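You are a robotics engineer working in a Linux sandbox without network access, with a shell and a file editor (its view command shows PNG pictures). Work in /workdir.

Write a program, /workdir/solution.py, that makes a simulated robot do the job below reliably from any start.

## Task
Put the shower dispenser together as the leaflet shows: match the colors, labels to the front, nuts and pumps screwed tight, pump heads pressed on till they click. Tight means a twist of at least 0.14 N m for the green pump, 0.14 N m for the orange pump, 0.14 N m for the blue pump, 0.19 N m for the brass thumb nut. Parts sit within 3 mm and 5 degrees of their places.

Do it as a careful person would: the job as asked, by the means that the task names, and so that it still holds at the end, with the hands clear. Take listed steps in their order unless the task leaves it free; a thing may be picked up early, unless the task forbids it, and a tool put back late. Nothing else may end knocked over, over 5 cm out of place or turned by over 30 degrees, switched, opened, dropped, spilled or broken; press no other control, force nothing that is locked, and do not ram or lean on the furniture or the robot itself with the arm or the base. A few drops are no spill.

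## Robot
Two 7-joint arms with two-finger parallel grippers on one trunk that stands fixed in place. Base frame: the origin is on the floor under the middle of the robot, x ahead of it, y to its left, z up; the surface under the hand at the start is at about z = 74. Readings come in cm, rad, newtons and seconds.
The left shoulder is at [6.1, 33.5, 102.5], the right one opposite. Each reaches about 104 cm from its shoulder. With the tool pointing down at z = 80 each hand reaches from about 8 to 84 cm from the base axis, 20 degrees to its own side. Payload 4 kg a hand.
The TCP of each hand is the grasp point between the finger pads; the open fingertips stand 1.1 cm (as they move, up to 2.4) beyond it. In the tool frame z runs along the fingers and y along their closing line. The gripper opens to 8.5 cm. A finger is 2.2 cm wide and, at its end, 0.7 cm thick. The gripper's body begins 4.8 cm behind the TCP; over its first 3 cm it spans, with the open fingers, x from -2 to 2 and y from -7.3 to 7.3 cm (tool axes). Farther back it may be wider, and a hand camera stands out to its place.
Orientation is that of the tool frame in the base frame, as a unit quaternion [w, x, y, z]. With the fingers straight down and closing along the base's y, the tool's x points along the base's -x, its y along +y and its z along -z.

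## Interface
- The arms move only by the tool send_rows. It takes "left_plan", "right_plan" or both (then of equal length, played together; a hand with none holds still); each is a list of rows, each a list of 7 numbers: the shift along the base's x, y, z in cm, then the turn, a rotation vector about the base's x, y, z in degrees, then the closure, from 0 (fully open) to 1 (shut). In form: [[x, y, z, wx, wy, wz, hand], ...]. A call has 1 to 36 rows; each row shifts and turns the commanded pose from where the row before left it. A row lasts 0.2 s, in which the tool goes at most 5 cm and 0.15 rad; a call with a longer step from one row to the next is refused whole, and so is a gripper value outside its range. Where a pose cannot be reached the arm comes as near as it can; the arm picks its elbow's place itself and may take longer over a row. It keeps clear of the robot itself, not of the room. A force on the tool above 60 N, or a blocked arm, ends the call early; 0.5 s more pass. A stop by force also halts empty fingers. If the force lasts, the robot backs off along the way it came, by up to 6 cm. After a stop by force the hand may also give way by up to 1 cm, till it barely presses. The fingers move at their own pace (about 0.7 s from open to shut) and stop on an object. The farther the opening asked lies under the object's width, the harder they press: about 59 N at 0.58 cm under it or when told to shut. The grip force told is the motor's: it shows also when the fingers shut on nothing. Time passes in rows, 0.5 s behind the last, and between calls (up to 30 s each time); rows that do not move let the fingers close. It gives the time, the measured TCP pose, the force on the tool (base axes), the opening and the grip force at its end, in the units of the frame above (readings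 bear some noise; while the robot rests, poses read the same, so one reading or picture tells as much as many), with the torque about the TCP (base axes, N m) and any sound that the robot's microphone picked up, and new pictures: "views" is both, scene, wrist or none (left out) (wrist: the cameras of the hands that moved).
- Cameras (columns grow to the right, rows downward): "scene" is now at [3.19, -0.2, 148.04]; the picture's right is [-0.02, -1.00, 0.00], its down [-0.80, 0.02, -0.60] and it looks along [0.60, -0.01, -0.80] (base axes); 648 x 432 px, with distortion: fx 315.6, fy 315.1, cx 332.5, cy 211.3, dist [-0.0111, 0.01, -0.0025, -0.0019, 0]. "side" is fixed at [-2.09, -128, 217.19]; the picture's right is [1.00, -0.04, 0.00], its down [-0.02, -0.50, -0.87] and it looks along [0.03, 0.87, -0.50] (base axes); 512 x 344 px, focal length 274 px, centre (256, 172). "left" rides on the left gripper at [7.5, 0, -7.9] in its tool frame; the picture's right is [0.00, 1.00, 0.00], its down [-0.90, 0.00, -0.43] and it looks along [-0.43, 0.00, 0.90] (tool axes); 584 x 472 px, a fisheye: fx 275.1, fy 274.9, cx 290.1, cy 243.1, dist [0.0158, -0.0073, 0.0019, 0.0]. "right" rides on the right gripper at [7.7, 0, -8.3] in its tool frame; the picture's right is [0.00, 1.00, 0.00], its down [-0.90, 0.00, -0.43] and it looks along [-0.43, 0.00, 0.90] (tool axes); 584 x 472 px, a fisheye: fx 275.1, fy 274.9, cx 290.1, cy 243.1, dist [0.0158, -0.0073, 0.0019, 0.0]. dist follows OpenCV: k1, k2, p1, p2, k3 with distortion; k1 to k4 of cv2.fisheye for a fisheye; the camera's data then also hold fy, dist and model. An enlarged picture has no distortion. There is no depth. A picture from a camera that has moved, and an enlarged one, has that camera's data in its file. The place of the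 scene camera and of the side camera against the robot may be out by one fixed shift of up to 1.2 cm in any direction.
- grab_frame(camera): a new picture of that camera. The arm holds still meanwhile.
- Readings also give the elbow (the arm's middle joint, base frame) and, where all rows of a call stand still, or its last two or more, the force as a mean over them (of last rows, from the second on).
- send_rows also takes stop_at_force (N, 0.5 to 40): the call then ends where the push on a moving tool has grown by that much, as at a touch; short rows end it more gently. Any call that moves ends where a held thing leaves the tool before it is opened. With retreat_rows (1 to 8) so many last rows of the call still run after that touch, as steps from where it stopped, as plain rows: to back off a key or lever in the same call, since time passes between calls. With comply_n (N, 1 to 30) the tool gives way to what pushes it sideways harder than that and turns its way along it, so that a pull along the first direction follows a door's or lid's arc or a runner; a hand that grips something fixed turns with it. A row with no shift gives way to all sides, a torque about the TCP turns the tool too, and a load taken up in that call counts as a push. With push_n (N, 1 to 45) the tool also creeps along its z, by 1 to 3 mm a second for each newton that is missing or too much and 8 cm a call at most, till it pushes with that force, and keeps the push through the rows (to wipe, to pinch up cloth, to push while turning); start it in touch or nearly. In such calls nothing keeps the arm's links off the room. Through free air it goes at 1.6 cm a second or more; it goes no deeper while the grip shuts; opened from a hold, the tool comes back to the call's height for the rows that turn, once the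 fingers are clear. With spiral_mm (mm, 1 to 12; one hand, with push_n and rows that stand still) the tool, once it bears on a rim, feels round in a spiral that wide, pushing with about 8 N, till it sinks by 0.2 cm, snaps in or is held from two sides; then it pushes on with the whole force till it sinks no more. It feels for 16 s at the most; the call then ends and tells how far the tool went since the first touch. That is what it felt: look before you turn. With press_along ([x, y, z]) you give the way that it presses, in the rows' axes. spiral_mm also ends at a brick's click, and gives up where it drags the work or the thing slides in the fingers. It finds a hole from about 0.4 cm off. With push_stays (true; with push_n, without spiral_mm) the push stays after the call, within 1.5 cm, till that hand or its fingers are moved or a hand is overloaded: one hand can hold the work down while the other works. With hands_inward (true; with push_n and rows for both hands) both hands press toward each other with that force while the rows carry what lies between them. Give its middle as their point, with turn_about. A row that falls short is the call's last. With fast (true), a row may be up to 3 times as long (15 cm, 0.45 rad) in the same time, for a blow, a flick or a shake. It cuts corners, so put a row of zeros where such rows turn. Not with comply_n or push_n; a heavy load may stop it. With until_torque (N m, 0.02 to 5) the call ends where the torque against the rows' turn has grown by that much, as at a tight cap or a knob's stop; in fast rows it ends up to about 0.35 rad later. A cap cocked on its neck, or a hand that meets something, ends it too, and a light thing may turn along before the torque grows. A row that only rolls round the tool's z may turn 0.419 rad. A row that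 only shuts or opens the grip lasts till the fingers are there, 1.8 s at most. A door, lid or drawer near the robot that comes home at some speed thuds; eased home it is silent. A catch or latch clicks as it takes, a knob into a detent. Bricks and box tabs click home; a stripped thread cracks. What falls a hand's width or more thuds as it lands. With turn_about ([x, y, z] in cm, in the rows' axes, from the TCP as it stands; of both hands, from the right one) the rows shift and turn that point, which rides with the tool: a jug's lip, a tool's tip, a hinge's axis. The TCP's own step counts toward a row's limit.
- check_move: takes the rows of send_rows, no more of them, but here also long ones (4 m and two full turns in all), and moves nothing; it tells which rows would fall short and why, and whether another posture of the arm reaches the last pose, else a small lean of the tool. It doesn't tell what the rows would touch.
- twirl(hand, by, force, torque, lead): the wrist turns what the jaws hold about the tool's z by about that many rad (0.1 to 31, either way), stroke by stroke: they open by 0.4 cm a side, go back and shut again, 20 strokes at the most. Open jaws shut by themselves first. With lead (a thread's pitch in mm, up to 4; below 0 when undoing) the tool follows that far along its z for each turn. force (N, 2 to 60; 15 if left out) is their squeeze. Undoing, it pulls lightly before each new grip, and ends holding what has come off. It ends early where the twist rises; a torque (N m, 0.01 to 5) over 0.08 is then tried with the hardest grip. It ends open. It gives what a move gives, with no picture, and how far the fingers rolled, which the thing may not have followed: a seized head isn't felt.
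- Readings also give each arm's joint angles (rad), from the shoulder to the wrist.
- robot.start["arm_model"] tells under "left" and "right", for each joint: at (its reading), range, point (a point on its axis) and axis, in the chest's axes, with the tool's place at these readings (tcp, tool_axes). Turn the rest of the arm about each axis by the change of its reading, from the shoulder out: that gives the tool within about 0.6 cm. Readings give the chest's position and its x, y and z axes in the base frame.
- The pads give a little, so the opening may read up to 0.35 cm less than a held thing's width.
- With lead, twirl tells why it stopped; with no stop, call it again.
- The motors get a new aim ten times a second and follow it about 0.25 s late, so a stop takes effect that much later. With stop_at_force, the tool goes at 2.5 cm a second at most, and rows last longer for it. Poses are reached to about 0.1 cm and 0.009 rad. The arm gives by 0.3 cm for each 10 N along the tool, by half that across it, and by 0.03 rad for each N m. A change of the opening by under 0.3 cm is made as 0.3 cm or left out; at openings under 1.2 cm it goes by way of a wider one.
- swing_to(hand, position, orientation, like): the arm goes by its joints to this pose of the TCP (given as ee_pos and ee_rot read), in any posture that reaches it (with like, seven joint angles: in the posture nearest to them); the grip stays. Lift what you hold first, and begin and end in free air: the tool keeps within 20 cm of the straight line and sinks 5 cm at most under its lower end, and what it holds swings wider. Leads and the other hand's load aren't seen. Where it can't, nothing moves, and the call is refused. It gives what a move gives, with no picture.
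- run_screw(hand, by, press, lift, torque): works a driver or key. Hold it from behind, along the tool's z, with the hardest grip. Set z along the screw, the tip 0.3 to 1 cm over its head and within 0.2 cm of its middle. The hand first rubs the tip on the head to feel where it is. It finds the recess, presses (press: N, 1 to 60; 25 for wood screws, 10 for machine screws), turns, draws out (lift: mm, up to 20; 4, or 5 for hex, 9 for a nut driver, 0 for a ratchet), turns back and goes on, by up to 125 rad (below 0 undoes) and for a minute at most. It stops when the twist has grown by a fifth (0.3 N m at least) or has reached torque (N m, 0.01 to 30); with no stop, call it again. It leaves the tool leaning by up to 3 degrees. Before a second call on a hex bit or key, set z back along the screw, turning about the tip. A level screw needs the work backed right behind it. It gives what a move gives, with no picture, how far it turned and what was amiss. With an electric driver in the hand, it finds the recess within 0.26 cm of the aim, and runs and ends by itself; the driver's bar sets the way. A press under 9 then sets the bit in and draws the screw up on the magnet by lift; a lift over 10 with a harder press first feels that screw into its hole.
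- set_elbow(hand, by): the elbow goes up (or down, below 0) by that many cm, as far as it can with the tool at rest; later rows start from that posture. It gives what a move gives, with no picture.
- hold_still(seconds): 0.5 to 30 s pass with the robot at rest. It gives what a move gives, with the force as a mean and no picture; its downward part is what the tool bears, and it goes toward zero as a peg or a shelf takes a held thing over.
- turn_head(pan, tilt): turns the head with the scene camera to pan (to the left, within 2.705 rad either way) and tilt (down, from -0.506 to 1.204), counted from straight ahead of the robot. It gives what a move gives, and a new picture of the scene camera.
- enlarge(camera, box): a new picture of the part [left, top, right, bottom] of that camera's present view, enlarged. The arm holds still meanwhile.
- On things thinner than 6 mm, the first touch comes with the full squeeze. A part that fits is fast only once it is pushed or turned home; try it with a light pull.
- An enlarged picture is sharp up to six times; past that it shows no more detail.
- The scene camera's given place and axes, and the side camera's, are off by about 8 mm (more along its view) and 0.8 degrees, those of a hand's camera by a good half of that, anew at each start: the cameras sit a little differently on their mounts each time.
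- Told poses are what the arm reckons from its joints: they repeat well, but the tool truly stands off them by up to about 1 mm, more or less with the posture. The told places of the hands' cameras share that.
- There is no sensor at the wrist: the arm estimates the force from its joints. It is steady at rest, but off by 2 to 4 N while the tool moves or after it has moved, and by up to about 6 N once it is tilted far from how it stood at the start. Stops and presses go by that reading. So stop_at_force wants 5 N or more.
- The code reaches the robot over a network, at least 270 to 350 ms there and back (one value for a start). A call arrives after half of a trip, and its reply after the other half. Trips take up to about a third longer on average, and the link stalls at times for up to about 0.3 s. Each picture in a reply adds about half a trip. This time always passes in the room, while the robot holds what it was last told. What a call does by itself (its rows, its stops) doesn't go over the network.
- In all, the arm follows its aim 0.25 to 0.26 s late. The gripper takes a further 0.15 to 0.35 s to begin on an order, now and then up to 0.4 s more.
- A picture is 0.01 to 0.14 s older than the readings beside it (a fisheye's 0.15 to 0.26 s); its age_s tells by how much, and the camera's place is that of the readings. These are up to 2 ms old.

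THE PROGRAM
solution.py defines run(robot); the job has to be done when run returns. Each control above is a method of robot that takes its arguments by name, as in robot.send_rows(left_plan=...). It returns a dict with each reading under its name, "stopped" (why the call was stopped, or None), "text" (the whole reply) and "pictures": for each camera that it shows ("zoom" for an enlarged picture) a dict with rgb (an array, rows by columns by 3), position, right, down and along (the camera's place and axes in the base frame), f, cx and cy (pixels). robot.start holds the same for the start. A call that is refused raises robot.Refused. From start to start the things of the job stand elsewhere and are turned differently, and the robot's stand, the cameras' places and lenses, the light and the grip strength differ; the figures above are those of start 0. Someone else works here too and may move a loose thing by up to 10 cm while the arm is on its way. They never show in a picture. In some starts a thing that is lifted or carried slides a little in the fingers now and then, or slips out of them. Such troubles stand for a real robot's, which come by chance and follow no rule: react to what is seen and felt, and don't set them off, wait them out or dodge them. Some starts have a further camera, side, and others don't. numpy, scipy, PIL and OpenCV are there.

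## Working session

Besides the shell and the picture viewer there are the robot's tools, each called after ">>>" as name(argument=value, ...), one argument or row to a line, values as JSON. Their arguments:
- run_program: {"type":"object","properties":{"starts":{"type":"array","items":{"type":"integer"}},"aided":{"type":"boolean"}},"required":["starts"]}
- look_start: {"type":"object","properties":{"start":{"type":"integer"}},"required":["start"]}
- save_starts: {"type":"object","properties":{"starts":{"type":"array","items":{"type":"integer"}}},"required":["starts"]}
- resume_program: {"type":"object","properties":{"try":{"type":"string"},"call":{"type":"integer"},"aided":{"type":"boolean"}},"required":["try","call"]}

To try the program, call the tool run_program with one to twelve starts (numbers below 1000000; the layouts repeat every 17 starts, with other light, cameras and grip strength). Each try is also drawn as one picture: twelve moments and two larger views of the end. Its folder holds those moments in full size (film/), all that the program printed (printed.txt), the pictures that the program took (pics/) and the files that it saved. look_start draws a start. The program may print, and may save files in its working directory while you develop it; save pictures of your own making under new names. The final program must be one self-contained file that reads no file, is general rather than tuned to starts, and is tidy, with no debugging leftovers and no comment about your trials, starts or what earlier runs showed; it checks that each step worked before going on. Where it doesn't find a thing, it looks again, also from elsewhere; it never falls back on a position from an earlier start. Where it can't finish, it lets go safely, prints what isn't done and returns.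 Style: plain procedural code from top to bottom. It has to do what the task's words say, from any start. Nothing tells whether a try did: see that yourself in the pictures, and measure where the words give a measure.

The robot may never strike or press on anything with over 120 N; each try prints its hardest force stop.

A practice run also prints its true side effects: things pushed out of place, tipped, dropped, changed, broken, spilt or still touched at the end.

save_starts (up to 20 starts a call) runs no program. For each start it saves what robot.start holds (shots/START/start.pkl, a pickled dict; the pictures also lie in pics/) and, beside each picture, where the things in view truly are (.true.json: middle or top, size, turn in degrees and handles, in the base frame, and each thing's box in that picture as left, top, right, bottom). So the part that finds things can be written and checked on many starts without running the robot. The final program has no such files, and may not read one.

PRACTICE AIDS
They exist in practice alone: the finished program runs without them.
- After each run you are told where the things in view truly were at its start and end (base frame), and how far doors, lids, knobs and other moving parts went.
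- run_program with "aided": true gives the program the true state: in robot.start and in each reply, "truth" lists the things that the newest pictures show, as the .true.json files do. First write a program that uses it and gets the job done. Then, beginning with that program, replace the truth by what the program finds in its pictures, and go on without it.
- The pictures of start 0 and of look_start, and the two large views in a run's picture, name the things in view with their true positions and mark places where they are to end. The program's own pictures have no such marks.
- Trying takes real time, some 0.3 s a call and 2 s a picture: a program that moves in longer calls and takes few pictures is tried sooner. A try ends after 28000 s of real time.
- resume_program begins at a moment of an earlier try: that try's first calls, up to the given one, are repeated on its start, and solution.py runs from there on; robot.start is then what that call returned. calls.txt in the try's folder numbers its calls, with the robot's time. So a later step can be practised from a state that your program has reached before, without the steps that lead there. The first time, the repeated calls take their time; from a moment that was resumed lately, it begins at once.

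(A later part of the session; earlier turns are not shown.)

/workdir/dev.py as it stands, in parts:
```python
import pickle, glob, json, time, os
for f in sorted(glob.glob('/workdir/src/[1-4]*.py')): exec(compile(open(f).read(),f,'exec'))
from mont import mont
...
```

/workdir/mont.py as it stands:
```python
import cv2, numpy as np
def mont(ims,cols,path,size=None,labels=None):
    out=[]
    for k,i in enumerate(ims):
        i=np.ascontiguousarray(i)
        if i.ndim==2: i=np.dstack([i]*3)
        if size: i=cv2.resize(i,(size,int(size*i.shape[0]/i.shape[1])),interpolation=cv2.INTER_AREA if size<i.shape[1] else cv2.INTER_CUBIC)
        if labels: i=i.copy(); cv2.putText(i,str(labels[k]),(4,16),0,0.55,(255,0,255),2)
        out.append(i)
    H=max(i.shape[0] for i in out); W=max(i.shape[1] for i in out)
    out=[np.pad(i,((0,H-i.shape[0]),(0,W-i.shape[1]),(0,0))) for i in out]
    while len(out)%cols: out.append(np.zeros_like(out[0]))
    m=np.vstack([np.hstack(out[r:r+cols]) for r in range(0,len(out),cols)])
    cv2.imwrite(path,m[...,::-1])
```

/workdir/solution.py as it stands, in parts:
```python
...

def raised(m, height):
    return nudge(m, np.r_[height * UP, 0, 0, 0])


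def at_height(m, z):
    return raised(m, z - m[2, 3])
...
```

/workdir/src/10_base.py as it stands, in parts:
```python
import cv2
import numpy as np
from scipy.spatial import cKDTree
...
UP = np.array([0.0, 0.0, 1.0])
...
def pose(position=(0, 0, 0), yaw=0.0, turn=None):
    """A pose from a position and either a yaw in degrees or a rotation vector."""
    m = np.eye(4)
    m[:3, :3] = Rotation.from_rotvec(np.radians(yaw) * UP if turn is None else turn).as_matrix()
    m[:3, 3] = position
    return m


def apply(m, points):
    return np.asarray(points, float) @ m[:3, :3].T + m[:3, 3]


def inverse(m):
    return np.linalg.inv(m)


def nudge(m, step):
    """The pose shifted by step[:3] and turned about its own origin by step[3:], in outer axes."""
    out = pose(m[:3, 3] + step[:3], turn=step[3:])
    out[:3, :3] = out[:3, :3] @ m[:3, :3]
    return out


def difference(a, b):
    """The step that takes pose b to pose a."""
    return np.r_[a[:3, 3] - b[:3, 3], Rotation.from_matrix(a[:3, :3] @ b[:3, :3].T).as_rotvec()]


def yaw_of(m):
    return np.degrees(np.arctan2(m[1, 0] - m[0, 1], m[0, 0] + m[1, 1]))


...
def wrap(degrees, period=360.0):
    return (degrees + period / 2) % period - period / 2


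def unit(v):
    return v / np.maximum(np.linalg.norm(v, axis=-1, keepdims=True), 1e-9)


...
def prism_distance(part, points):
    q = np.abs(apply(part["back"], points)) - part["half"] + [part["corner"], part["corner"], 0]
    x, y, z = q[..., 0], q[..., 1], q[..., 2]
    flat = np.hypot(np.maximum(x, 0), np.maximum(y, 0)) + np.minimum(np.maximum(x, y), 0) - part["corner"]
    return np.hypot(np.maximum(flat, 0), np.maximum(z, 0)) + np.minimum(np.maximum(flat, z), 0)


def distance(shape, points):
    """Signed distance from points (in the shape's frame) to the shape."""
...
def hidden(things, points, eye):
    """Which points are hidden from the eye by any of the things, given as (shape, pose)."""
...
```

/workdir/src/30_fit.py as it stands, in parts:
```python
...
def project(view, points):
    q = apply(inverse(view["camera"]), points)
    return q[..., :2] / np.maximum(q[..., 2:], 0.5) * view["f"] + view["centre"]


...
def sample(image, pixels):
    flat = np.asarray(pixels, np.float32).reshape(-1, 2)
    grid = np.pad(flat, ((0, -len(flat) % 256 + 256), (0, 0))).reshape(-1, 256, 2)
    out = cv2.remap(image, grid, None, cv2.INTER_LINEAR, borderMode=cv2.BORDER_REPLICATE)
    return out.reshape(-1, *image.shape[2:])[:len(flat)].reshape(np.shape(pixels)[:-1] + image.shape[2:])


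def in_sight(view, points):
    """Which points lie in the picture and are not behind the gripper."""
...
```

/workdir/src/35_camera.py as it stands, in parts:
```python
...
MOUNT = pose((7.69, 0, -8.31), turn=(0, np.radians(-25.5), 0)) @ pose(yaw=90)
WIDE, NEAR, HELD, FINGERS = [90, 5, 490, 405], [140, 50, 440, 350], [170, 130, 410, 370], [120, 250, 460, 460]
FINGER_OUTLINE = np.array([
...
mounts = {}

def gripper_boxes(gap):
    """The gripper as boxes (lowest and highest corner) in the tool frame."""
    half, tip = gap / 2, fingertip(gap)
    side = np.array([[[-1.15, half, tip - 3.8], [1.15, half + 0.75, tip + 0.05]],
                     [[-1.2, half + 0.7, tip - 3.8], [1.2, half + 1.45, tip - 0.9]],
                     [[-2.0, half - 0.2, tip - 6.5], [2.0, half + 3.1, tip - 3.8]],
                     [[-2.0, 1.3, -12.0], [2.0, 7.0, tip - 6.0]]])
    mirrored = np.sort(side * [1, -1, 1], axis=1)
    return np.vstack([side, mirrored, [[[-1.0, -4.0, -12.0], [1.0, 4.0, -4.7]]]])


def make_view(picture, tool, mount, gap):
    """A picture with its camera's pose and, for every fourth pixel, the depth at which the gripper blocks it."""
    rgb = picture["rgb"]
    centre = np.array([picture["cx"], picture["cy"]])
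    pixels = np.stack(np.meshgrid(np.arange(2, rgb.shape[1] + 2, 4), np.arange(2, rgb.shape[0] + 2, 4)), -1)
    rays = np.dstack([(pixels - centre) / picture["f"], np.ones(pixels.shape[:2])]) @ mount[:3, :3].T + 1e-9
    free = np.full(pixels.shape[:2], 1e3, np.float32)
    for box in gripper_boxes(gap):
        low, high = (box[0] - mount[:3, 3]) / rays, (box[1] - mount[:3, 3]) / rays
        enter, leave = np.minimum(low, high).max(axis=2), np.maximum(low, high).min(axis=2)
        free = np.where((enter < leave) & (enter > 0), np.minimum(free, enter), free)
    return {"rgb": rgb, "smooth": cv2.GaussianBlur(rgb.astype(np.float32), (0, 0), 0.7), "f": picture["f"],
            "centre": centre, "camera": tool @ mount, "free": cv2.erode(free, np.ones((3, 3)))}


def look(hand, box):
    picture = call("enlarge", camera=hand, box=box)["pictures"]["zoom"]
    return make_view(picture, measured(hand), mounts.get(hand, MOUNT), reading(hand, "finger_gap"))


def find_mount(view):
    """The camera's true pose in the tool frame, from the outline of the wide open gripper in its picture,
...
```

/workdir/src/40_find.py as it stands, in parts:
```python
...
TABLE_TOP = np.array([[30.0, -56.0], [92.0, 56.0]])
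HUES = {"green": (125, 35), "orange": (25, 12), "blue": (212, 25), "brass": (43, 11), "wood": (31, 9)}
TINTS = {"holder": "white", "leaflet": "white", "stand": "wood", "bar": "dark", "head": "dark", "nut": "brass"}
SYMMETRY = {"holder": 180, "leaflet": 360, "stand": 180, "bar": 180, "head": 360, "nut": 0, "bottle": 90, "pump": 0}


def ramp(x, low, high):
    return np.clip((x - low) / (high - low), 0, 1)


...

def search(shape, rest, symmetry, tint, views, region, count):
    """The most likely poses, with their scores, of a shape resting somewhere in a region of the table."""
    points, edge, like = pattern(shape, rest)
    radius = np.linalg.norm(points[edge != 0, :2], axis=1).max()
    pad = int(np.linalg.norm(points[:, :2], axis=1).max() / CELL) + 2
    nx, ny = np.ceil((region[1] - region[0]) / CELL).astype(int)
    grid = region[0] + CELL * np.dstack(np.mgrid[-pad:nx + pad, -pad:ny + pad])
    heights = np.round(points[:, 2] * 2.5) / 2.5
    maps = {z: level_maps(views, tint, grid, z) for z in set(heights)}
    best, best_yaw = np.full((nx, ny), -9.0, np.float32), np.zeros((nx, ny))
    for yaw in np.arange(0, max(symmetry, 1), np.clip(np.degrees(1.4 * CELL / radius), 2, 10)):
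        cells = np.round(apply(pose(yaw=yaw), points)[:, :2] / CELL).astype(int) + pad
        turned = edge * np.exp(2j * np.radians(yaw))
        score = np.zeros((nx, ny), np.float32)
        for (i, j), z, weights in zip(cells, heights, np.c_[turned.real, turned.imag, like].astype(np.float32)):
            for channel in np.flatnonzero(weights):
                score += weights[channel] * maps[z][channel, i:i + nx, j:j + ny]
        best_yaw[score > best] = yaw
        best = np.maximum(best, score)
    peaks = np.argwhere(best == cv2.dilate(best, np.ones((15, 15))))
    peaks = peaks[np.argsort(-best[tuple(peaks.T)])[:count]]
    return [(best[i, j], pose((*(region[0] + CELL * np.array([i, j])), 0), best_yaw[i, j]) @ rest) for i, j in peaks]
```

```bash
cd /workdir; cp -r src src_old; cat > src/20_motion.py <<'E'


# ---------------------------------------------------------------- the arms

SIDES = {"left": 1, "right": -1}
DOWN = np.diag([-1.0, 1.0, -1.0, 1.0])
OPENING = 8.5
state = {"robot": None, "readings": {}, "gap": {}, "load": {}}


class Trouble(Exception):
    """A step did not go as it should."""


def call(control, **arguments):
    try:
        reply = getattr(state["robot"], control)(**arguments)
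    except state["robot"].Refused as refusal:
        raise Trouble(f"{control} was refused: {refusal}") from None
    if "left_ee_pos" in reply:
        state["readings"] = reply
    return reply


def reading(hand, name):
    return state["readings"][f"{hand}_{name}"]


def tool_pose(position, yaw):
    """The tool pointing straight down; at yaw 0 its camera is on the robot's side."""
    return pose(position, yaw) @ DOWN


def measured(hand):
    w, x, y, z = reading(hand, "ee_rot")
    return pose(reading(hand, "ee_pos"), turn=Rotation.from_quat([x, y, z, w]).as_rotvec())


def fingertip(gap):
    """How far the fingertips stand beyond the TCP at this opening."""
    return np.sqrt(5.75 ** 2 - (gap / 2 - 0.55) ** 2) - 3.3


def gripper_boxes(gap):
    """The gripper as boxes (lowest and highest corner) in the tool frame."""
    half, tip = gap / 2, fingertip(gap)
    side = np.array([[[-1.15, half, tip - 3.8], [1.15, half + 0.75, tip + 0.05]],
                     [[-1.2, half + 0.7, tip - 3.8], [1.2, half + 1.45, tip - 0.9]],
                     [[-2.0, half - 0.2, tip - 6.5], [2.0, half + 3.1, tip - 3.8]],
                     [[-2.0, 1.3, -12.0], [2.0, 7.0, tip - 6.0]]])
    mirrored = np.sort(side * [1, -1, 1], axis=1)
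    return np.vstack([side, mirrored, [[[-1.0, -4.0, -12.0], [1.0, 4.0, -4.7]]]])


@cache
def hand_points(gap):
    """Points on the lower side of the gripper, its camera and the wrist, in the tool frame."""
    boxes = [*gripper_boxes(gap), [[6.4, -1.3, -11], [9.8, 1.3, -7.6]], [[-4.6, -5, -18], [8, 5, -13.5]]]
    faces = [np.meshgrid(*(np.linspace(a, b, int((b - a) / 1.2) + 2) for a, b in zip(low[:2], high[:2])), high[2])
             for low, high in boxes]
    return np.vstack([np.reshape(face, (3, -1)).T for face in faces])


def shoulder(hand):
    return np.add(state["robot"].start["chest position"], state["robot"].start["arm_model"][hand]["point"][1])


def slack(hand, m):
    """How much farther than to this pose the arm could stretch, in cm."""
    model = state["robot"].start["arm_model"][hand]
    upper, fore, palm = np.linalg.norm(np.diff([*model["point"][1:6:2], model["tcp"]], axis=0), axis=1)
    return upper + fore - np.linalg.norm(m[:3, 3] - palm * m[:3, 2] - shoulder(hand))


def leaned(hand, m, depth=2.3):
    """The pose, leaned about a point this far below the TCP as much as the arm needs to reach it."""
    centre = m[:3, 3] - depth * UP
    axis = unit(np.cross(m[:3, 3] - shoulder(hand), UP))
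    for angle in np.radians(np.arange(0, 45, 0.5)):
        out = pose(centre, turn=angle * axis) @ pose(-centre) @ m
        if slack(hand, out) >= 1.0:
            break
    return out


def wrist_turn(hand, target):
    """The turn about the vertical to the target that leaves the wrist joint nearest its middle,
    and the joint's angle after it (degrees)."""
    model = state["robot"].start["arm_model"][hand]
    sense = -np.sign(np.dot(model["axis"][6], np.subtract(model["tcp"], model["point"][6])))
    here = measured(hand)
    bearings = [np.degrees(np.arctan2(*(m[:3, 3] - shoulder(hand))[1::-1])) for m in (here, target)]
    wound = sense * np.degrees(reading(hand, "joint angles")[6]) - wrap(bearings[1] - bearings[0])
    after = wrap(wound + yaw_of(target @ DOWN) - yaw_of(here @ DOWN))
    return after - wound, after


def line(a, b, step, spin=None):
    """The poses, one for each row, from a straight to b; spin is the turn about the vertical on the way."""
    spin = wrap(yaw_of(b @ DOWN) - yaw_of(a @ DOWN)) if spin is None else spin
    lean = difference(b, pose(yaw=spin) @ a)[3:]
    shift = b[:3, 3] - a[:3, 3]
    count = int(max(np.linalg.norm(shift) / step, np.hypot(np.radians(spin), np.linalg.norm(lean)) / 0.13)) + 1
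    return [nudge(nudge(a, np.r_[shift * t, np.radians(spin * t) * UP]),
                  np.r_[0, 0, 0, pose(yaw=spin * (t - 1))[:3, :3] @ lean * t])
            for t in np.arange(1, count + 1) / count]


def send(hand, steps, **options):
    """Plays steps (cm, rad) at the hand's present opening, and checks that it keeps its load."""
    closure = float(np.clip(1 - state["gap"][hand] / OPENING, 0, 1))
    rows = [[*map(float, step[:3]), *map(float, np.degrees(step[3:])), closure] for step in steps]
    for first in range(0, len(rows), 36):
        reply = call("send_rows", **{f"{hand}_plan": rows[first:first + 36]}, **options)
        if reply["stopped"]:
            break
    if hand in state["load"] and reading(hand, "finger_gap") < state["load"][hand]["width"] - 0.6:
        raise Trouble(f"the {state['load'].pop(hand)['name']} slipped out of the {hand} hand")
    if reply["stopped"] and "stop_at_force" not in options:
        raise Trouble(reply["stopped"])
    return reply


def move(hand, targets, step=4.5, still=0, **options):
    """Moves through the targets in straight lines. Tells whether a touch ended the move."""
    poses = [measured(hand)]
    for target in targets:
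        poses += line(poses[-1], target, step)
    steps = [difference(after, before) for before, after in zip(poses, poses[1:])]
    return bool(send(hand, steps + still * [np.zeros(6)], **options)["stopped"])


def set_gap(hand, gap):
    state["gap"][hand] = gap
    send(hand, [np.zeros(6)])
    return reading(hand, "finger_gap")
E
python3 - <<'E'
s=open('/workdir/src/10_base.py').read()
s=s.replace('import cv2\n','from functools import cache\nfrom itertools import permutations, product\n\nimport cv2\n')
s=s.replace('''def difference(a, b):''','''def raised(m, height):
    return pose(height * UP) @ m


def difference(a, b):''')
open('/workdir/src/10_base.py','w').write(s)
s=open('/workdir/src/35_camera.py').read()
a=s.index('def gripper_boxes'); b=s.index('def make_view')
s=s[:a]+s[b:]
s=s.replace('[90, 5, 490, 405], [140, 50, 440, 350], [170, 130, 410, 370]','[130, 30, 450, 350], [150, 110, 430, 390], [170, 130, 410, 370]')
open('/workdir/src/35_camera.py','w').write(s)
s=open('/workdir/src/40_find.py').read()
s=s.replace('def search(shape, rest, symmetry, tint','def search(shape, rest, yaws, tint').replace('np.arange(0, max(symmetry, 1), np.clip','np.arange(*yaws, np.clip')
a=s.index('TINTS ='); b=s.index('\n\ndef ramp')
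s=s[:a]+'''TINTS = {"holder": "white", "leaflet": "white", "stand": "wood", "bar": "dark", "head": "dark", "nut": "brass"}
YAWS = {"holder": (0, 180), "leaflet": (-150, -30), "stand": (0, 180), "bar": (0, 180), "head": (0, 360),
        "bottle": (0, 90), "nut": (0, 1), "pump": (0, 1)}
'''+s[b:]
open('/workdir/src/40_find.py','w').write(s)
E
cat > src/50_world.py <<'E'


# ---------------------------------------------------------------- what stands where, and ways past it

things = {}
built = []
views = []
pockets = {}


def kind(name):
    return name.split()[-1]


def scenery(*left_out):
    return [(SHAPES[kind(name)], place) for name, place in things.items() if name not in left_out]


def extent(name, place):
    """The lowest and highest corner of the box round a thing in this pose."""
    points = apply(place, SHAPES[kind(name)]["points"])
    return points.min(axis=0), points.max(axis=0)


def clearance(tools, gap, others):
    """How near the hand comes to any of the other things in these tool poses."""
    points = np.vstack([apply(tool, hand_points(gap)) for tool in tools])
    return min([distance(shape, apply(inverse(place), points)).min() for shape, place in others], default=99.0)


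def hang(hand):
    """How far the fingers or their load reach below the TCP."""
    load, here = state["load"].get(hand), measured(hand)
    return max(here[2, 3] - extent(load["name"], here @ load["inside"])[0][2], 2.4) if load else 2.4


def column(hand, m, start, end):
    """Tool poses straight above m from one height to another, each leaned as the arm needs."""
    depth = hang(hand)
    heights = np.linspace(start, end, int(abs(end - start) / 4) + 2)
    return [leaned(hand, raised(m, height), depth) for height in heights]


def travel(hand, target, height=0.0):
    """Goes up, across above everything, and feels its way down to this height above the target."""
    for other in SIDES:
        if other != hand:
            park(other)
    fly(hand, target, height)


def fly(hand, target, height=0.0):
    here, load = measured(hand), state["load"].get(hand, {}).get("name")
    tops = [extent(name, place)[1][2] for name, place in things.items() if name not in ("leaflet", load)]
    floor = max(tops, default=TABLE + 28) + 2.0 + hang(hand)
    for level in floor + np.arange(0, 15, 3):
        rise = column(hand, here, 0, max(level - here[2, 3], 0))
        drop = column(hand, target, max(level - target[2, 3], height), height)
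        across = line(rise[-1], drop[0], 4.4, wrist_turn(hand, drop[0])[0])
        if clearance(across, OPENING, scenery(load)) > 1.5:
            break
    move(hand, rise[1:] + across, still=2)
    if level - target[2, 3] > height and move(hand, drop, still=1, stop_at_force=10):
        raise Trouble(f"the {hand} hand met something on its way down")
    miss = difference(drop[-1], measured(hand))
    if np.linalg.norm(miss[:3]) > 2.0 or np.linalg.norm(miss[3:]) > 0.2:
        raise Trouble(f"the {hand} hand cannot get to its place")


def park(hand):
    spot = np.array([45.0, 38.0 * SIDES[hand], TABLE + 34])
    if np.linalg.norm(measured(hand)[:3, 3] - spot) > 3:
        spin, wound = wrist_turn(hand, tool_pose(spot, 0))
        fly(hand, tool_pose(spot, np.clip(wound - spin, -100, 100) - wound))


def strain(hand, tool, gap, others):
    """How awkward a tool pose is: too far, too near the other arm or other things, or with the wrist wound up."""
    room = clearance([tool], gap, others)
    return (20 * max(1.2 - slack(hand, tool), 0) + max(-15 - SIDES[hand] * tool[1, 3], 0)
            + 30 * max(0.5 - room, 0) + max(2.0 - room, 0)
            + (abs(wrist_turn(hand, tool)[1]) / 130) ** 4)


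# ---------------------------------------------------------------- the survey

STATIONS = ((60, 22, 0), (60, 34, -90), (62, 12, 180))


def stations(hand, attempt):
    side, shift = SIDES[hand], (0, -1, 1)[attempt % 3]
    return [tool_pose((x - 6 * abs(shift), side * (y + 7 * shift), TABLE + 34), side * (yaw + 25 * shift))
            for x, y, yaw in STATIONS]


def calibrate(hand):
    """Finds how the hand's camera sits, against whichever background shows the fingers best."""
    found = []
    state["gap"][hand] = OPENING
    for station in stations(hand, 0) + stations(hand, 1):
        travel(hand, station)
        found.append(find_mount(look(hand, FINGERS)))
        if found[-1][1] > 0.95 - 0.08 * len(found):
            break
    mounts[hand] = max(found, key=lambda mount: mount[1])[0]


def standing(name, shift):
    """The spread of a fit for a thing that stands level."""
    return shift, shift, 0.03, 0.05, 0.05, 0.01 if kind(name) in ("nut", "pump") else 6.0


def taken(name, place):
    """Whether a thing in this pose would lie inside another one."""
    middle = apply(place @ SHAPES[kind(name)]["solids"][0]["place"], np.zeros((1, 3)))
    return any(prism_distance(part, apply(inverse(other), middle)) < 0.3
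               for shape, other in scenery(name) for part in shape["solids"])


def rests(name):
    """The poses in which a thing may rest, each with the region in which to look for it."""
    if kind(name) != "pump":
        return [(pose(TABLE * UP), TABLE_TOP)]
    region = np.array(extent("stand", things["stand"]))[:, :2] if "stand" in things else TABLE_TOP
    return [(pose((TABLE + STAND_HEIGHT) * UP), region)]


def find(name):
    """Searches the survey's views for a thing."""
    shape, tint = SHAPES[kind(name)], TINTS.get(kind(name), name.split()[0])
    reach = {"leaflet": 2.0, "stand": 1.0}.get(name, 0.5)
    best = 1.3
    for rest, region in rests(name):
        starts = search(shape, rest, YAWS[kind(name)], tint, views, region, 8)
        for score, start in [s for s in starts if not taken(name, s[1])][:3]:
            place, share = fit(shape, start, views, standing(name, reach), reach, scenery(name))
            if score + share > best:
                best, things[name] = score + share, place


def survey(names, needed):
    """Looks over the table with both hands and finds the named things; while one of those needed
    is missing, it looks again from other places."""
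    for attempt in range(3):
        views.clear()
        for hand in SIDES:
            state["gap"][hand] = OPENING
            if hand not in mounts:
                calibrate(hand)
            for station in stations(hand, attempt):
                travel(hand, station)
                views.append(look(hand, WIDE))
        for name in [name for name in names if name in things]:
            start = things.pop(name)
            place, share = fit(SHAPES[kind(name)], start, views, standing(name, 0.3), 0.3, scenery())
            if share > 0.65:
                things[name] = place
        for name in names:
            if name not in things:
                find(name)
        missing = [name for name in needed if name not in things]
        if not missing:
            return
    raise Trouble("could not find the " + ", the ".join(missing))


# ---------------------------------------------------------------- labels and tags

def patch(x, y, z, half_width, half_height):
    return np.array([[x + half_width * u, y, z + half_height * v] for u, v in product((-1, -0.5, 0, 0.5, 1), repeat=2)])


LABEL = [patch(0, -2.4, 5.7, 1.2, 1.3), patch(0, -2.4, 9.15, 1.2, 0.25)]
TAGS = [patch(x, -3.57, 1.6, 1.2, 0.2) for x in POCKETS] + [patch(3.1, -3.57, 1.6, 0.6, 0.2)]
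HUE_AXES = unit(np.array([[-1.0, 2, -1], [1, 0, -1], [-1, 0, 1]]))


def facing(eye, place, patches):
    """How squarely an eye sees patches on the front of a thing, from 0 to 1."""
    return min(-unit(apply(inverse(place), eye) - points.mean(axis=0))[1] for points in patches)


def patch_colours(name, place, patches, least):
    """The patches' colours (as logarithms) in the view that faces them best, or None if none shows them."""
    for view in sorted(views, key=lambda v: -facing(v["camera"][:3, 3], place, patches)):
        eye = view["camera"][:3, 3]
        if facing(eye, place, patches) < least:
            break
        spots = [apply(place, points) for points in patches]
        clear = [in_sight(view, points) & ~hidden(scenery(name), points, eye) for points in spots]
        if np.mean(clear, axis=1).min() > 0.7:
            return np.log([np.median(sample(view["smooth"], project(view, points[shown])), axis=0) + 8
                           for points, shown in zip(spots, clear)])
    return None


def look_at_front(name, places, patches, tried):
    """Takes a picture of the front of a thing, for the one of its possible poses that is easiest to see."""
    options = []
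    for place, hand, turn, span in product(places, SIDES, (0, 25, -25, 50, -50), (16, 12, 9)):
        spots = apply(place, np.vstack(patches))
        yaw = yaw_of(place) + 90 + turn
        tool = tool_pose((*spots.mean(axis=0)[:2], TABLE + 23), yaw) @ pose((span - MOUNT[0, 3], 0, 0))
        eye = (tool @ MOUNT)[:3, 3]
        if slack(hand, tool) > -3 and all(np.linalg.norm(eye - other) > 4 for other in tried):
            tool = leaned(hand, tool)
            eye = (tool @ MOUNT)[:3, 3]
            cost = strain(hand, tool, OPENING, scenery()) + 30 * hidden(scenery(name), spots, eye).mean()
            options.append((cost - 20 * min(facing(eye, place, patches), 0.45), hand, tool))
    if not options:
        raise Trouble(f"cannot get a look at the front of the {name}")
    _, hand, tool = min(options, key=lambda option: option[0])
    state["gap"][hand] = OPENING
    travel(hand, tool)
    views.append(look(hand, WIDE))
    tried.append(views[-1]["camera"][:3, 3])


def has_label(name, place):
    """Whether the bottle's front in this pose bears the label; None if no view shows it."""
    colours = patch_colours(name, place, LABEL, 0.18)
    return None if colours is None else colours[0].min() - colours[1].min() > np.log(1.7)


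def read_label(name, by_exclusion):
    """Turns the bottle's pose so that its front is the side with the label."""
    tried = []
    for _ in range(6):
        sides = [things[name] @ pose(yaw=yaw) for yaw in (0, 90, 180, 270)]
        answers = [has_label(name, side) for side in sides]
        labelled = [side for side, answer in zip(sides, answers) if answer]
        unseen = [side for side, answer in zip(sides, answers) if answer is None]
        if labelled or (by_exclusion and len(unseen) == 1):
            things[name] = (labelled or unseen)[0]
            return
        look_at_front(name, unseen or sides, LABEL, tried)
    raise Trouble(f"found no label on the {name}")


def read_tags():
    """Turns the holder's pose so that its front is the side with the tags, and reads each pocket's colour."""
    tried = []
    for _ in range(6):
        sides = [things["holder"] @ pose(yaw=yaw) for yaw in (0, 180)]
        answers = [patch_colours("holder", side, TAGS, 0.26) for side in sides]
        for side, colours in zip(sides, answers):
            if colours is not None:
                match = (colours[:3] - colours[3]) @ HUE_AXES.T
                order = max(permutations(range(3)), key=lambda p: match[range(3), p].sum())
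                if match[range(3), order].min() > 0.08:
                    things["holder"] = side
                    pockets.update({COLOURS[colour]: x for colour, x in zip(order, POCKETS)})
                    return
        look_at_front("holder", [s for s, colours in zip(sides, answers) if colours is None] or sides, TAGS, tried)
    raise Trouble("found no colour tags on the holder")
E
cat > src/60_task.py <<'E'


# ---------------------------------------------------------------- taking and placing

ANY_YAW = tuple(range(0, 360, 15))
HANDLING = {
    # width and opening of the grip; height of the fingertips on the part; yaws of the tool against the part;
    # turns that leave the part alike; heights over its seat from which it is aimed and at which it enters;
    # and how far off its seat's height it may touch down
    "bottle": dict(width=4.81, opening=6.6, tips=7.0, yaws=(0, 180), alike=(0,), aim=14.7, entry=2.0, off=0.8),
    "bar": dict(width=4.4, opening=6.0, tips=0.2, yaws=(0,), alike=(0, 180), aim=4.5, entry=2.8, off=0.7),
    "nut": dict(width=2.54, opening=3.8, tips=0.3, yaws=(0,), alike=ANY_YAW, aim=3.2, entry=0.5, off=0.28),
    "pump": dict(width=3.2, opening=4.6, tips=0.35, yaws=(0,), alike=ANY_YAW, aim=10.0, entry=0.7, off=0.38),
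    "head": dict(width=2.36, opening=3.8, tips=0.3, yaws=(90, 72, 108, -90, -72, -108), alike=(0,), aim=3.0,
                 entry=0.35, off=0.22),
}
THREADS = {"nut": dict(pitch=1.0, twist=0.19), "pump": dict(pitch=3.2, twist=0.14)}
HOME = {"bottle": 0.0, "bar": 0.0, "nut": 0.6, "pump": 0.9, "head": 0.75}
AIMS = [(0, 0), (0, 0)] + [(0.18 * np.cos(a), 0.18 * np.sin(a)) for a in np.radians([0, 180, 90, 270])] \
    + [(0.3 * np.cos(a), 0.3 * np.sin(a)) for a in np.radians([45, 225, 135, 315])]


def base(name):
    """The thing that a part goes onto."""
    return {"pump": name.replace("pump", "bottle"), "head": name.replace("head", "pump")}.get(kind(name), "holder")


def seat(name):
    """Where a part first comes to rest; screwing or pressing takes it lower by its HOME."""
    which = name.split()[0]
    if kind(name) == "bottle":
        return things["holder"] @ pose((pockets[which], 0, FLOOR))
    if kind(name) == "bar":
        return things["holder"] @ pose((0, 0, POST))
    if kind(name) == "nut":
        return things["holder"] @ pose((STUDS[which == "second"], 0, POST + BAR_HEIGHT + HOME["nut"]))
    height = BOTTLE_HEIGHT - 0.7 if kind(name) == "pump" else STEM - 0.35
    return pose(apply(things[base(name)], height * UP), yaw_of(things["holder"]))


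def grip(name, yaw, pitch):
    """The tool's pose in the part's frame for a grip that is turned and pitched by so many degrees."""
    how, tilt = HANDLING[kind(name)], np.radians(pitch)
    tips = pose((how["tips"] + 1.1 * abs(np.sin(tilt))) * UP, yaw) @ pose(turn=(0, tilt, 0))
    return tips @ pose(fingertip(how["width"]) * UP) @ DOWN


def plan(name):
    """The hand and grip that suit both ends of a part's way, and how it is turned at each end."""
    how, others = HANDLING[kind(name)], scenery(name)
    beside = scenery(name, base(name), "bar")
    options = []
    for hand, yaw, pitch in product(SIDES, how["yaws"], (0, 8, -8, 16, -16)):
        hold = grip(name, yaw, pitch)
        if min(slack(hand, place @ hold) for place in (things[name], seat(name))) < -20:
            continue
        starts, ends = [], []
        for turn in how["alike"]:
            tool = things[name] @ pose(yaw=turn) @ hold
            starts.append(strain(hand, leaned(hand, tool), how["opening"], others) + 2 * max(1 - slack(hand, tool), 0))
            tool = raised(seat(name), -HOME[kind(name)]) @ pose(yaw=turn) @ hold
            ends.append(strain(hand, raised(tool, HOME[kind(name)]), how["opening"], beside))
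        cost = min(starts) + min(ends) + 0.4 * abs(pitch) + 0.1 * abs(wrap(yaw, 90))
        options.append((cost, hand, hold, how["alike"][np.argmin(starts)], how["alike"][np.argmin(ends)]))
    if not options:
        raise Trouble(f"the {name} is out of reach")
    return min(options, key=lambda option: option[0])[1:]


def refit(name, view, spread, reach, least):
    """Brings a thing's pose up to date from one close view."""
    place, share = fit(SHAPES[kind(name)], things[name], [view], spread, reach, scenery(name))
    if share < least:
        raise Trouble(f"the {name} is not where it should be")
    things[name] = place


def take(hand, name, hold):
    """Looks at a part from just above, and grips it."""
    how = HANDLING[kind(name)]
    height = np.ptp(extent(name, things[name]), axis=0)[2] if kind(name) != "pump" else STEM
    hover = height - how["tips"] + 2.0
    state["gap"][hand] = how["opening"]
    for _ in range(3):
        before = things[name]
        travel(hand, before @ hold, hover) if _ == 0 else move(hand, column(hand, before @ hold, hover, hover), still=2)
        refit(name, look(hand, NEAR), standing(name, 0.7), 0.7, 0.55)
        if np.linalg.norm(difference(things[name], before) * [1, 1, 1, 5, 5, 5]) < 0.6:
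            break
    if move(hand, column(hand, things[name] @ hold, hover, 0), step=1.5, stop_at_force=8):
        raise Trouble(f"the {hand} hand met something beside the {name}")
    if abs(set_gap(hand, 0) - how["width"]) > 0.35:
        raise Trouble(f"the {hand} hand did not get the {name}")
    state["load"][hand] = {"name": name, "width": how["width"], "inside": inverse(hold), "from": things[name]}


def measure_load(hand, view):
    """Finds how the load sits between the fingers; it may have slid or swung."""
    load, tool = state["load"][hand], measured(hand)
    name, found = load["name"], []
    spread = (0.3, 0.05, 0.3, 0.3, 4.0, 6.0 if kind(name) == "head" else 0.01 if kind(name) in THREADS else 0.4)
    for slide, swing in product((0, 0.5, 1.0), (0, 8, -8)):
        start = tool @ pose((0, 0, slide), turn=(0, np.radians(swing), 0)) @ load["inside"]
        found.append(fit(SHAPES[kind(name)], start, [view], spread, 0.4, scenery(name), tool))
        if found[-1][1] > 0.75:
            break
    things[name], share = max(found, key=lambda result: result[1])
    if share < 0.45:
        raise Trouble(f"cannot make out the {name} in the {hand} hand")
    load["inside"] = inverse(tool) @ things[name]


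def set_down(hand, name, turn):
    """Brings the load over its seat, aims by sight and lowers it till it touches; tries beside it if it stays high."""
    how, load = HANDLING[kind(name)], state["load"][hand]

    def target(aside=(0, 0)):
        return pose((*aside, 0)) @ seat(name) @ pose(yaw=turn) @ inverse(load["inside"])

    travel(hand, target(), how["aim"])
    for aside in AIMS:
        view = look(hand, WIDE if kind(name) in ("bottle", "bar") else HELD)
        measure_load(hand, view)
        refit(base(name), view, standing(base(name), 0.3), 0.4, 0.4)
        near = how["entry"] + 0.5
        if not move(hand, column(hand, target(aside), how["aim"], near), step=1.5, still=1, stop_at_force=8):
            if not move(hand, column(hand, target(aside), near - 0.1, -0.9), step=0.4, stop_at_force=7):
                raise Trouble(f"the {name} found nothing to rest on")
        height = measured(hand)[2, 3] - target()[2, 3]
        if height < how["off"]:
            things[name] = measured(hand) @ load["inside"]
            return
        move(hand, column(hand, target(aside), height, how["aim"])[1:], step=2.5, still=2)
    raise Trouble(f"the {name} does not go in")


def release(hand):
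    """Opens the fingers and lifts them off the part."""
    name = state["load"].pop(hand)["name"]
    set_gap(hand, HANDLING[kind(name)]["opening"])
    move(hand, column(hand, measured(hand), 0, 8 if kind(name) == "bottle" else 5)[1:], step=2.5, still=2)


def press_on(hand, name):
    """Presses the held head down, harder step by step, till it clicks; then takes the force off again."""
    top, depth, clicked = measured(hand)[2, 3], 0.0, False
    for goal in (15, 25, 33, 40, 46, 50, 53, 53, 53):
        step = np.clip((goal - reading(hand, "ft_force")[2]) / 28, 0.05, 0.6)
        depth += step
        clicked = bool(send(hand, [-step / 2 * np.r_[UP, 0, 0, 0]] * 2 + [np.zeros(6)]).get("heard"))
        if clicked or reading(hand, "ft_force")[2] > 50:
            break
    back = depth - (HOME["head"] if clicked else 0)
    things[name] = raised(things[name], back - depth)
    send(hand, [back / 3 * np.r_[UP, 0, 0, 0]] * 3)
    if not clicked:
        raise Trouble(f"the {name} did not click")


# ---------------------------------------------------------------- screwing

def upright(hand, name, yaw=None):
    """The tool straight over a nut or pump, at its gripping height."""
    yaw = yaw_of(measured(hand) @ DOWN) if yaw is None else yaw
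    return pose(things[name][:3, 3], yaw) @ grip(name, 0, 0)


def look_at_seated(hand, name):
    """Finds a part on its seat; gives how high it stands above its final place."""
    wanted = raised(seat(name), -HOME[kind(name)])
    spread = (0.15, 0.15, 0.5, 0.5, 0.5, standing(name, 0)[5])
    refit(name, look(hand, WIDE if name == "bar" else NEAR), spread, 0.4, 0.5)
    miss = things[name][:3, 3] - wanted[:3, 3]
    if np.linalg.norm(miss[:2]) > 0.4:
        raise Trouble(f"the {name} sits beside its place")
    return miss[2]


def holds_twist(hand, name):
    """Grips a nut or pump hard and turns on, a degree at a time, till the twist is well above that asked for."""
    needed = THREADS[kind(name)]["twist"] + 0.15
    free_turn = [np.radians([0, 0, 0, 0, 0, -4])] * 2 + 2 * [np.zeros(6)]
    idle = send(hand, free_turn)["%s_torque" % hand][2]
    set_gap(hand, 0)
    for _ in range(16):
        send(hand, [np.radians([0, 0, 0, 0, 0, -1.2])] + 2 * [np.zeros(6)])
        tight = reading(hand, "torque")[2] - idle > needed
        if tight:
            break
    set_gap(hand, HANDLING[kind(name)]["opening"])
    return tight


def screw_tight(name):
    how, thread = HANDLING[kind(name)], THREADS[kind(name)]
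    hover = SHAPES[kind(name)]["points"][:, 2].max() + 1.7
    beside = scenery(name, base(name), "bar")
    hand, yaw = min(product(SIDES, ANY_YAW), key=lambda option: (
        strain(option[0], upright(option[0], name, option[1]), how["opening"], beside)
        - 0.3 * min(slack(option[0], upright(option[0], name)), 4)))
    state["gap"][hand] = how["opening"]
    for _ in range(6):
        travel(hand, upright(hand, name, yaw), hover)
        height = look_at_seated(hand, name)
        if move(hand, column(hand, upright(hand, name), hover, 0.1), step=1.5, stop_at_force=8):
            raise Trouble(f"the {hand} hand met something beside the {name}")
        stop = call("twirl", hand=hand, by=31, force=15, torque=thread["twist"] + 0.06, lead=thread["pitch"])["stopped"]
        things[name][2, 3] = measured(hand)[2, 3] - grip(name, 0, 0)[2, 3] - 0.1
        state["gap"][hand] = how["opening"]
        if stop:
            move(hand, line(measured(hand), upright(hand, name, yaw), 1, wrist_turn(hand, upright(hand, name, yaw))[0]))
            tight = holds_twist(hand, name)
        move(hand, column(hand, measured(hand), 0, hover)[1:], step=2.5, still=2)
        if stop and tight and look_at_seated(hand, name) < 0.3:
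            return
    raise Trouble(f"the {name} does not get tight")


# ---------------------------------------------------------------- the job

PARTS = ([f"{colour} bottle" for colour in COLOURS] + ["bar", "first nut", "second nut"]
         + [f"{colour} {part}" for part in ("pump", "head") for colour in COLOURS])


def on_seat(name):
    miss = difference(things[name], seat(name))
    return np.linalg.norm(miss[:2]) < 0.5 and miss[2] < 0.6


def install(name):
    if kind(name) == "bottle":
        read_label(name, by_exclusion=True)
    if kind(name) not in THREADS or not on_seat(name):
        hand, hold, start, end = plan(name)
        things[name] = things[name] @ pose(yaw=start)
        take(hand, name, hold)
        set_down(hand, name, end)
        if kind(name) == "head":
            press_on(hand, name)
        release(hand)
    if kind(name) in THREADS:
        screw_tight(name)
    elif look_at_seated(hand, name) > 0.3:
        raise Trouble(f"the {name} stands too high")
    if kind(name) == "bottle":
        views.clear()
        read_label(name, by_exclusion=False)
    if kind(name) in ("bottle", "head") and abs(wrap(yaw_of(things[name]) - yaw_of(things["holder"]))) > 4.5:
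        raise Trouble(f"the {name} does not face the front")


def let_go(hand):
    """Puts a load back where it came from, and gets the hand out of the way."""
    if hand in state["load"]:
        load = state["load"][hand]
        target = load["from"] @ inverse(load["inside"])
        travel(hand, target, 9)
        move(hand, column(hand, target, 9, -0.6), step=0.8, stop_at_force=7)
        things[load["name"]] = load["from"]
        release(hand)
    elif reading(hand, "finger_gap") < 6:
        set_gap(hand, reading(hand, "finger_gap") + 1.4)
    park(hand)


def run(robot):
    state.update(robot=robot, readings=robot.start, gap=dict.fromkeys(SIDES, OPENING))
    fresh, troubles = False, 0
    while len(built) < len(PARTS) and troubles < 4:
        left = PARTS[len(built):]
        try:
            if not fresh:
                for hand in sorted(SIDES, key=lambda h: measured(h)[2, 3]):
                    let_go(hand)
                survey(["leaflet", "holder", "stand"] + left, ["holder"] + left)
                if not pockets:
                    read_tags()
            install(left[0])
            built.append(left[0])
            fresh, troubles = True, 0
        except Trouble as trouble:
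            print(f"Trying again: {trouble}.")
            fresh, troubles = False, troubles + 1
    for hand in SIDES:
        let_go(hand)
    print("Not done: " + ", ".join(PARTS[len(built):]) if len(built) < len(PARTS) else "The dispenser is together.")
E
sed -i "s/src\/\[1-4\]\*.py/src\/[1-6]*.py/" dev.py
```

```text
(no output)
```

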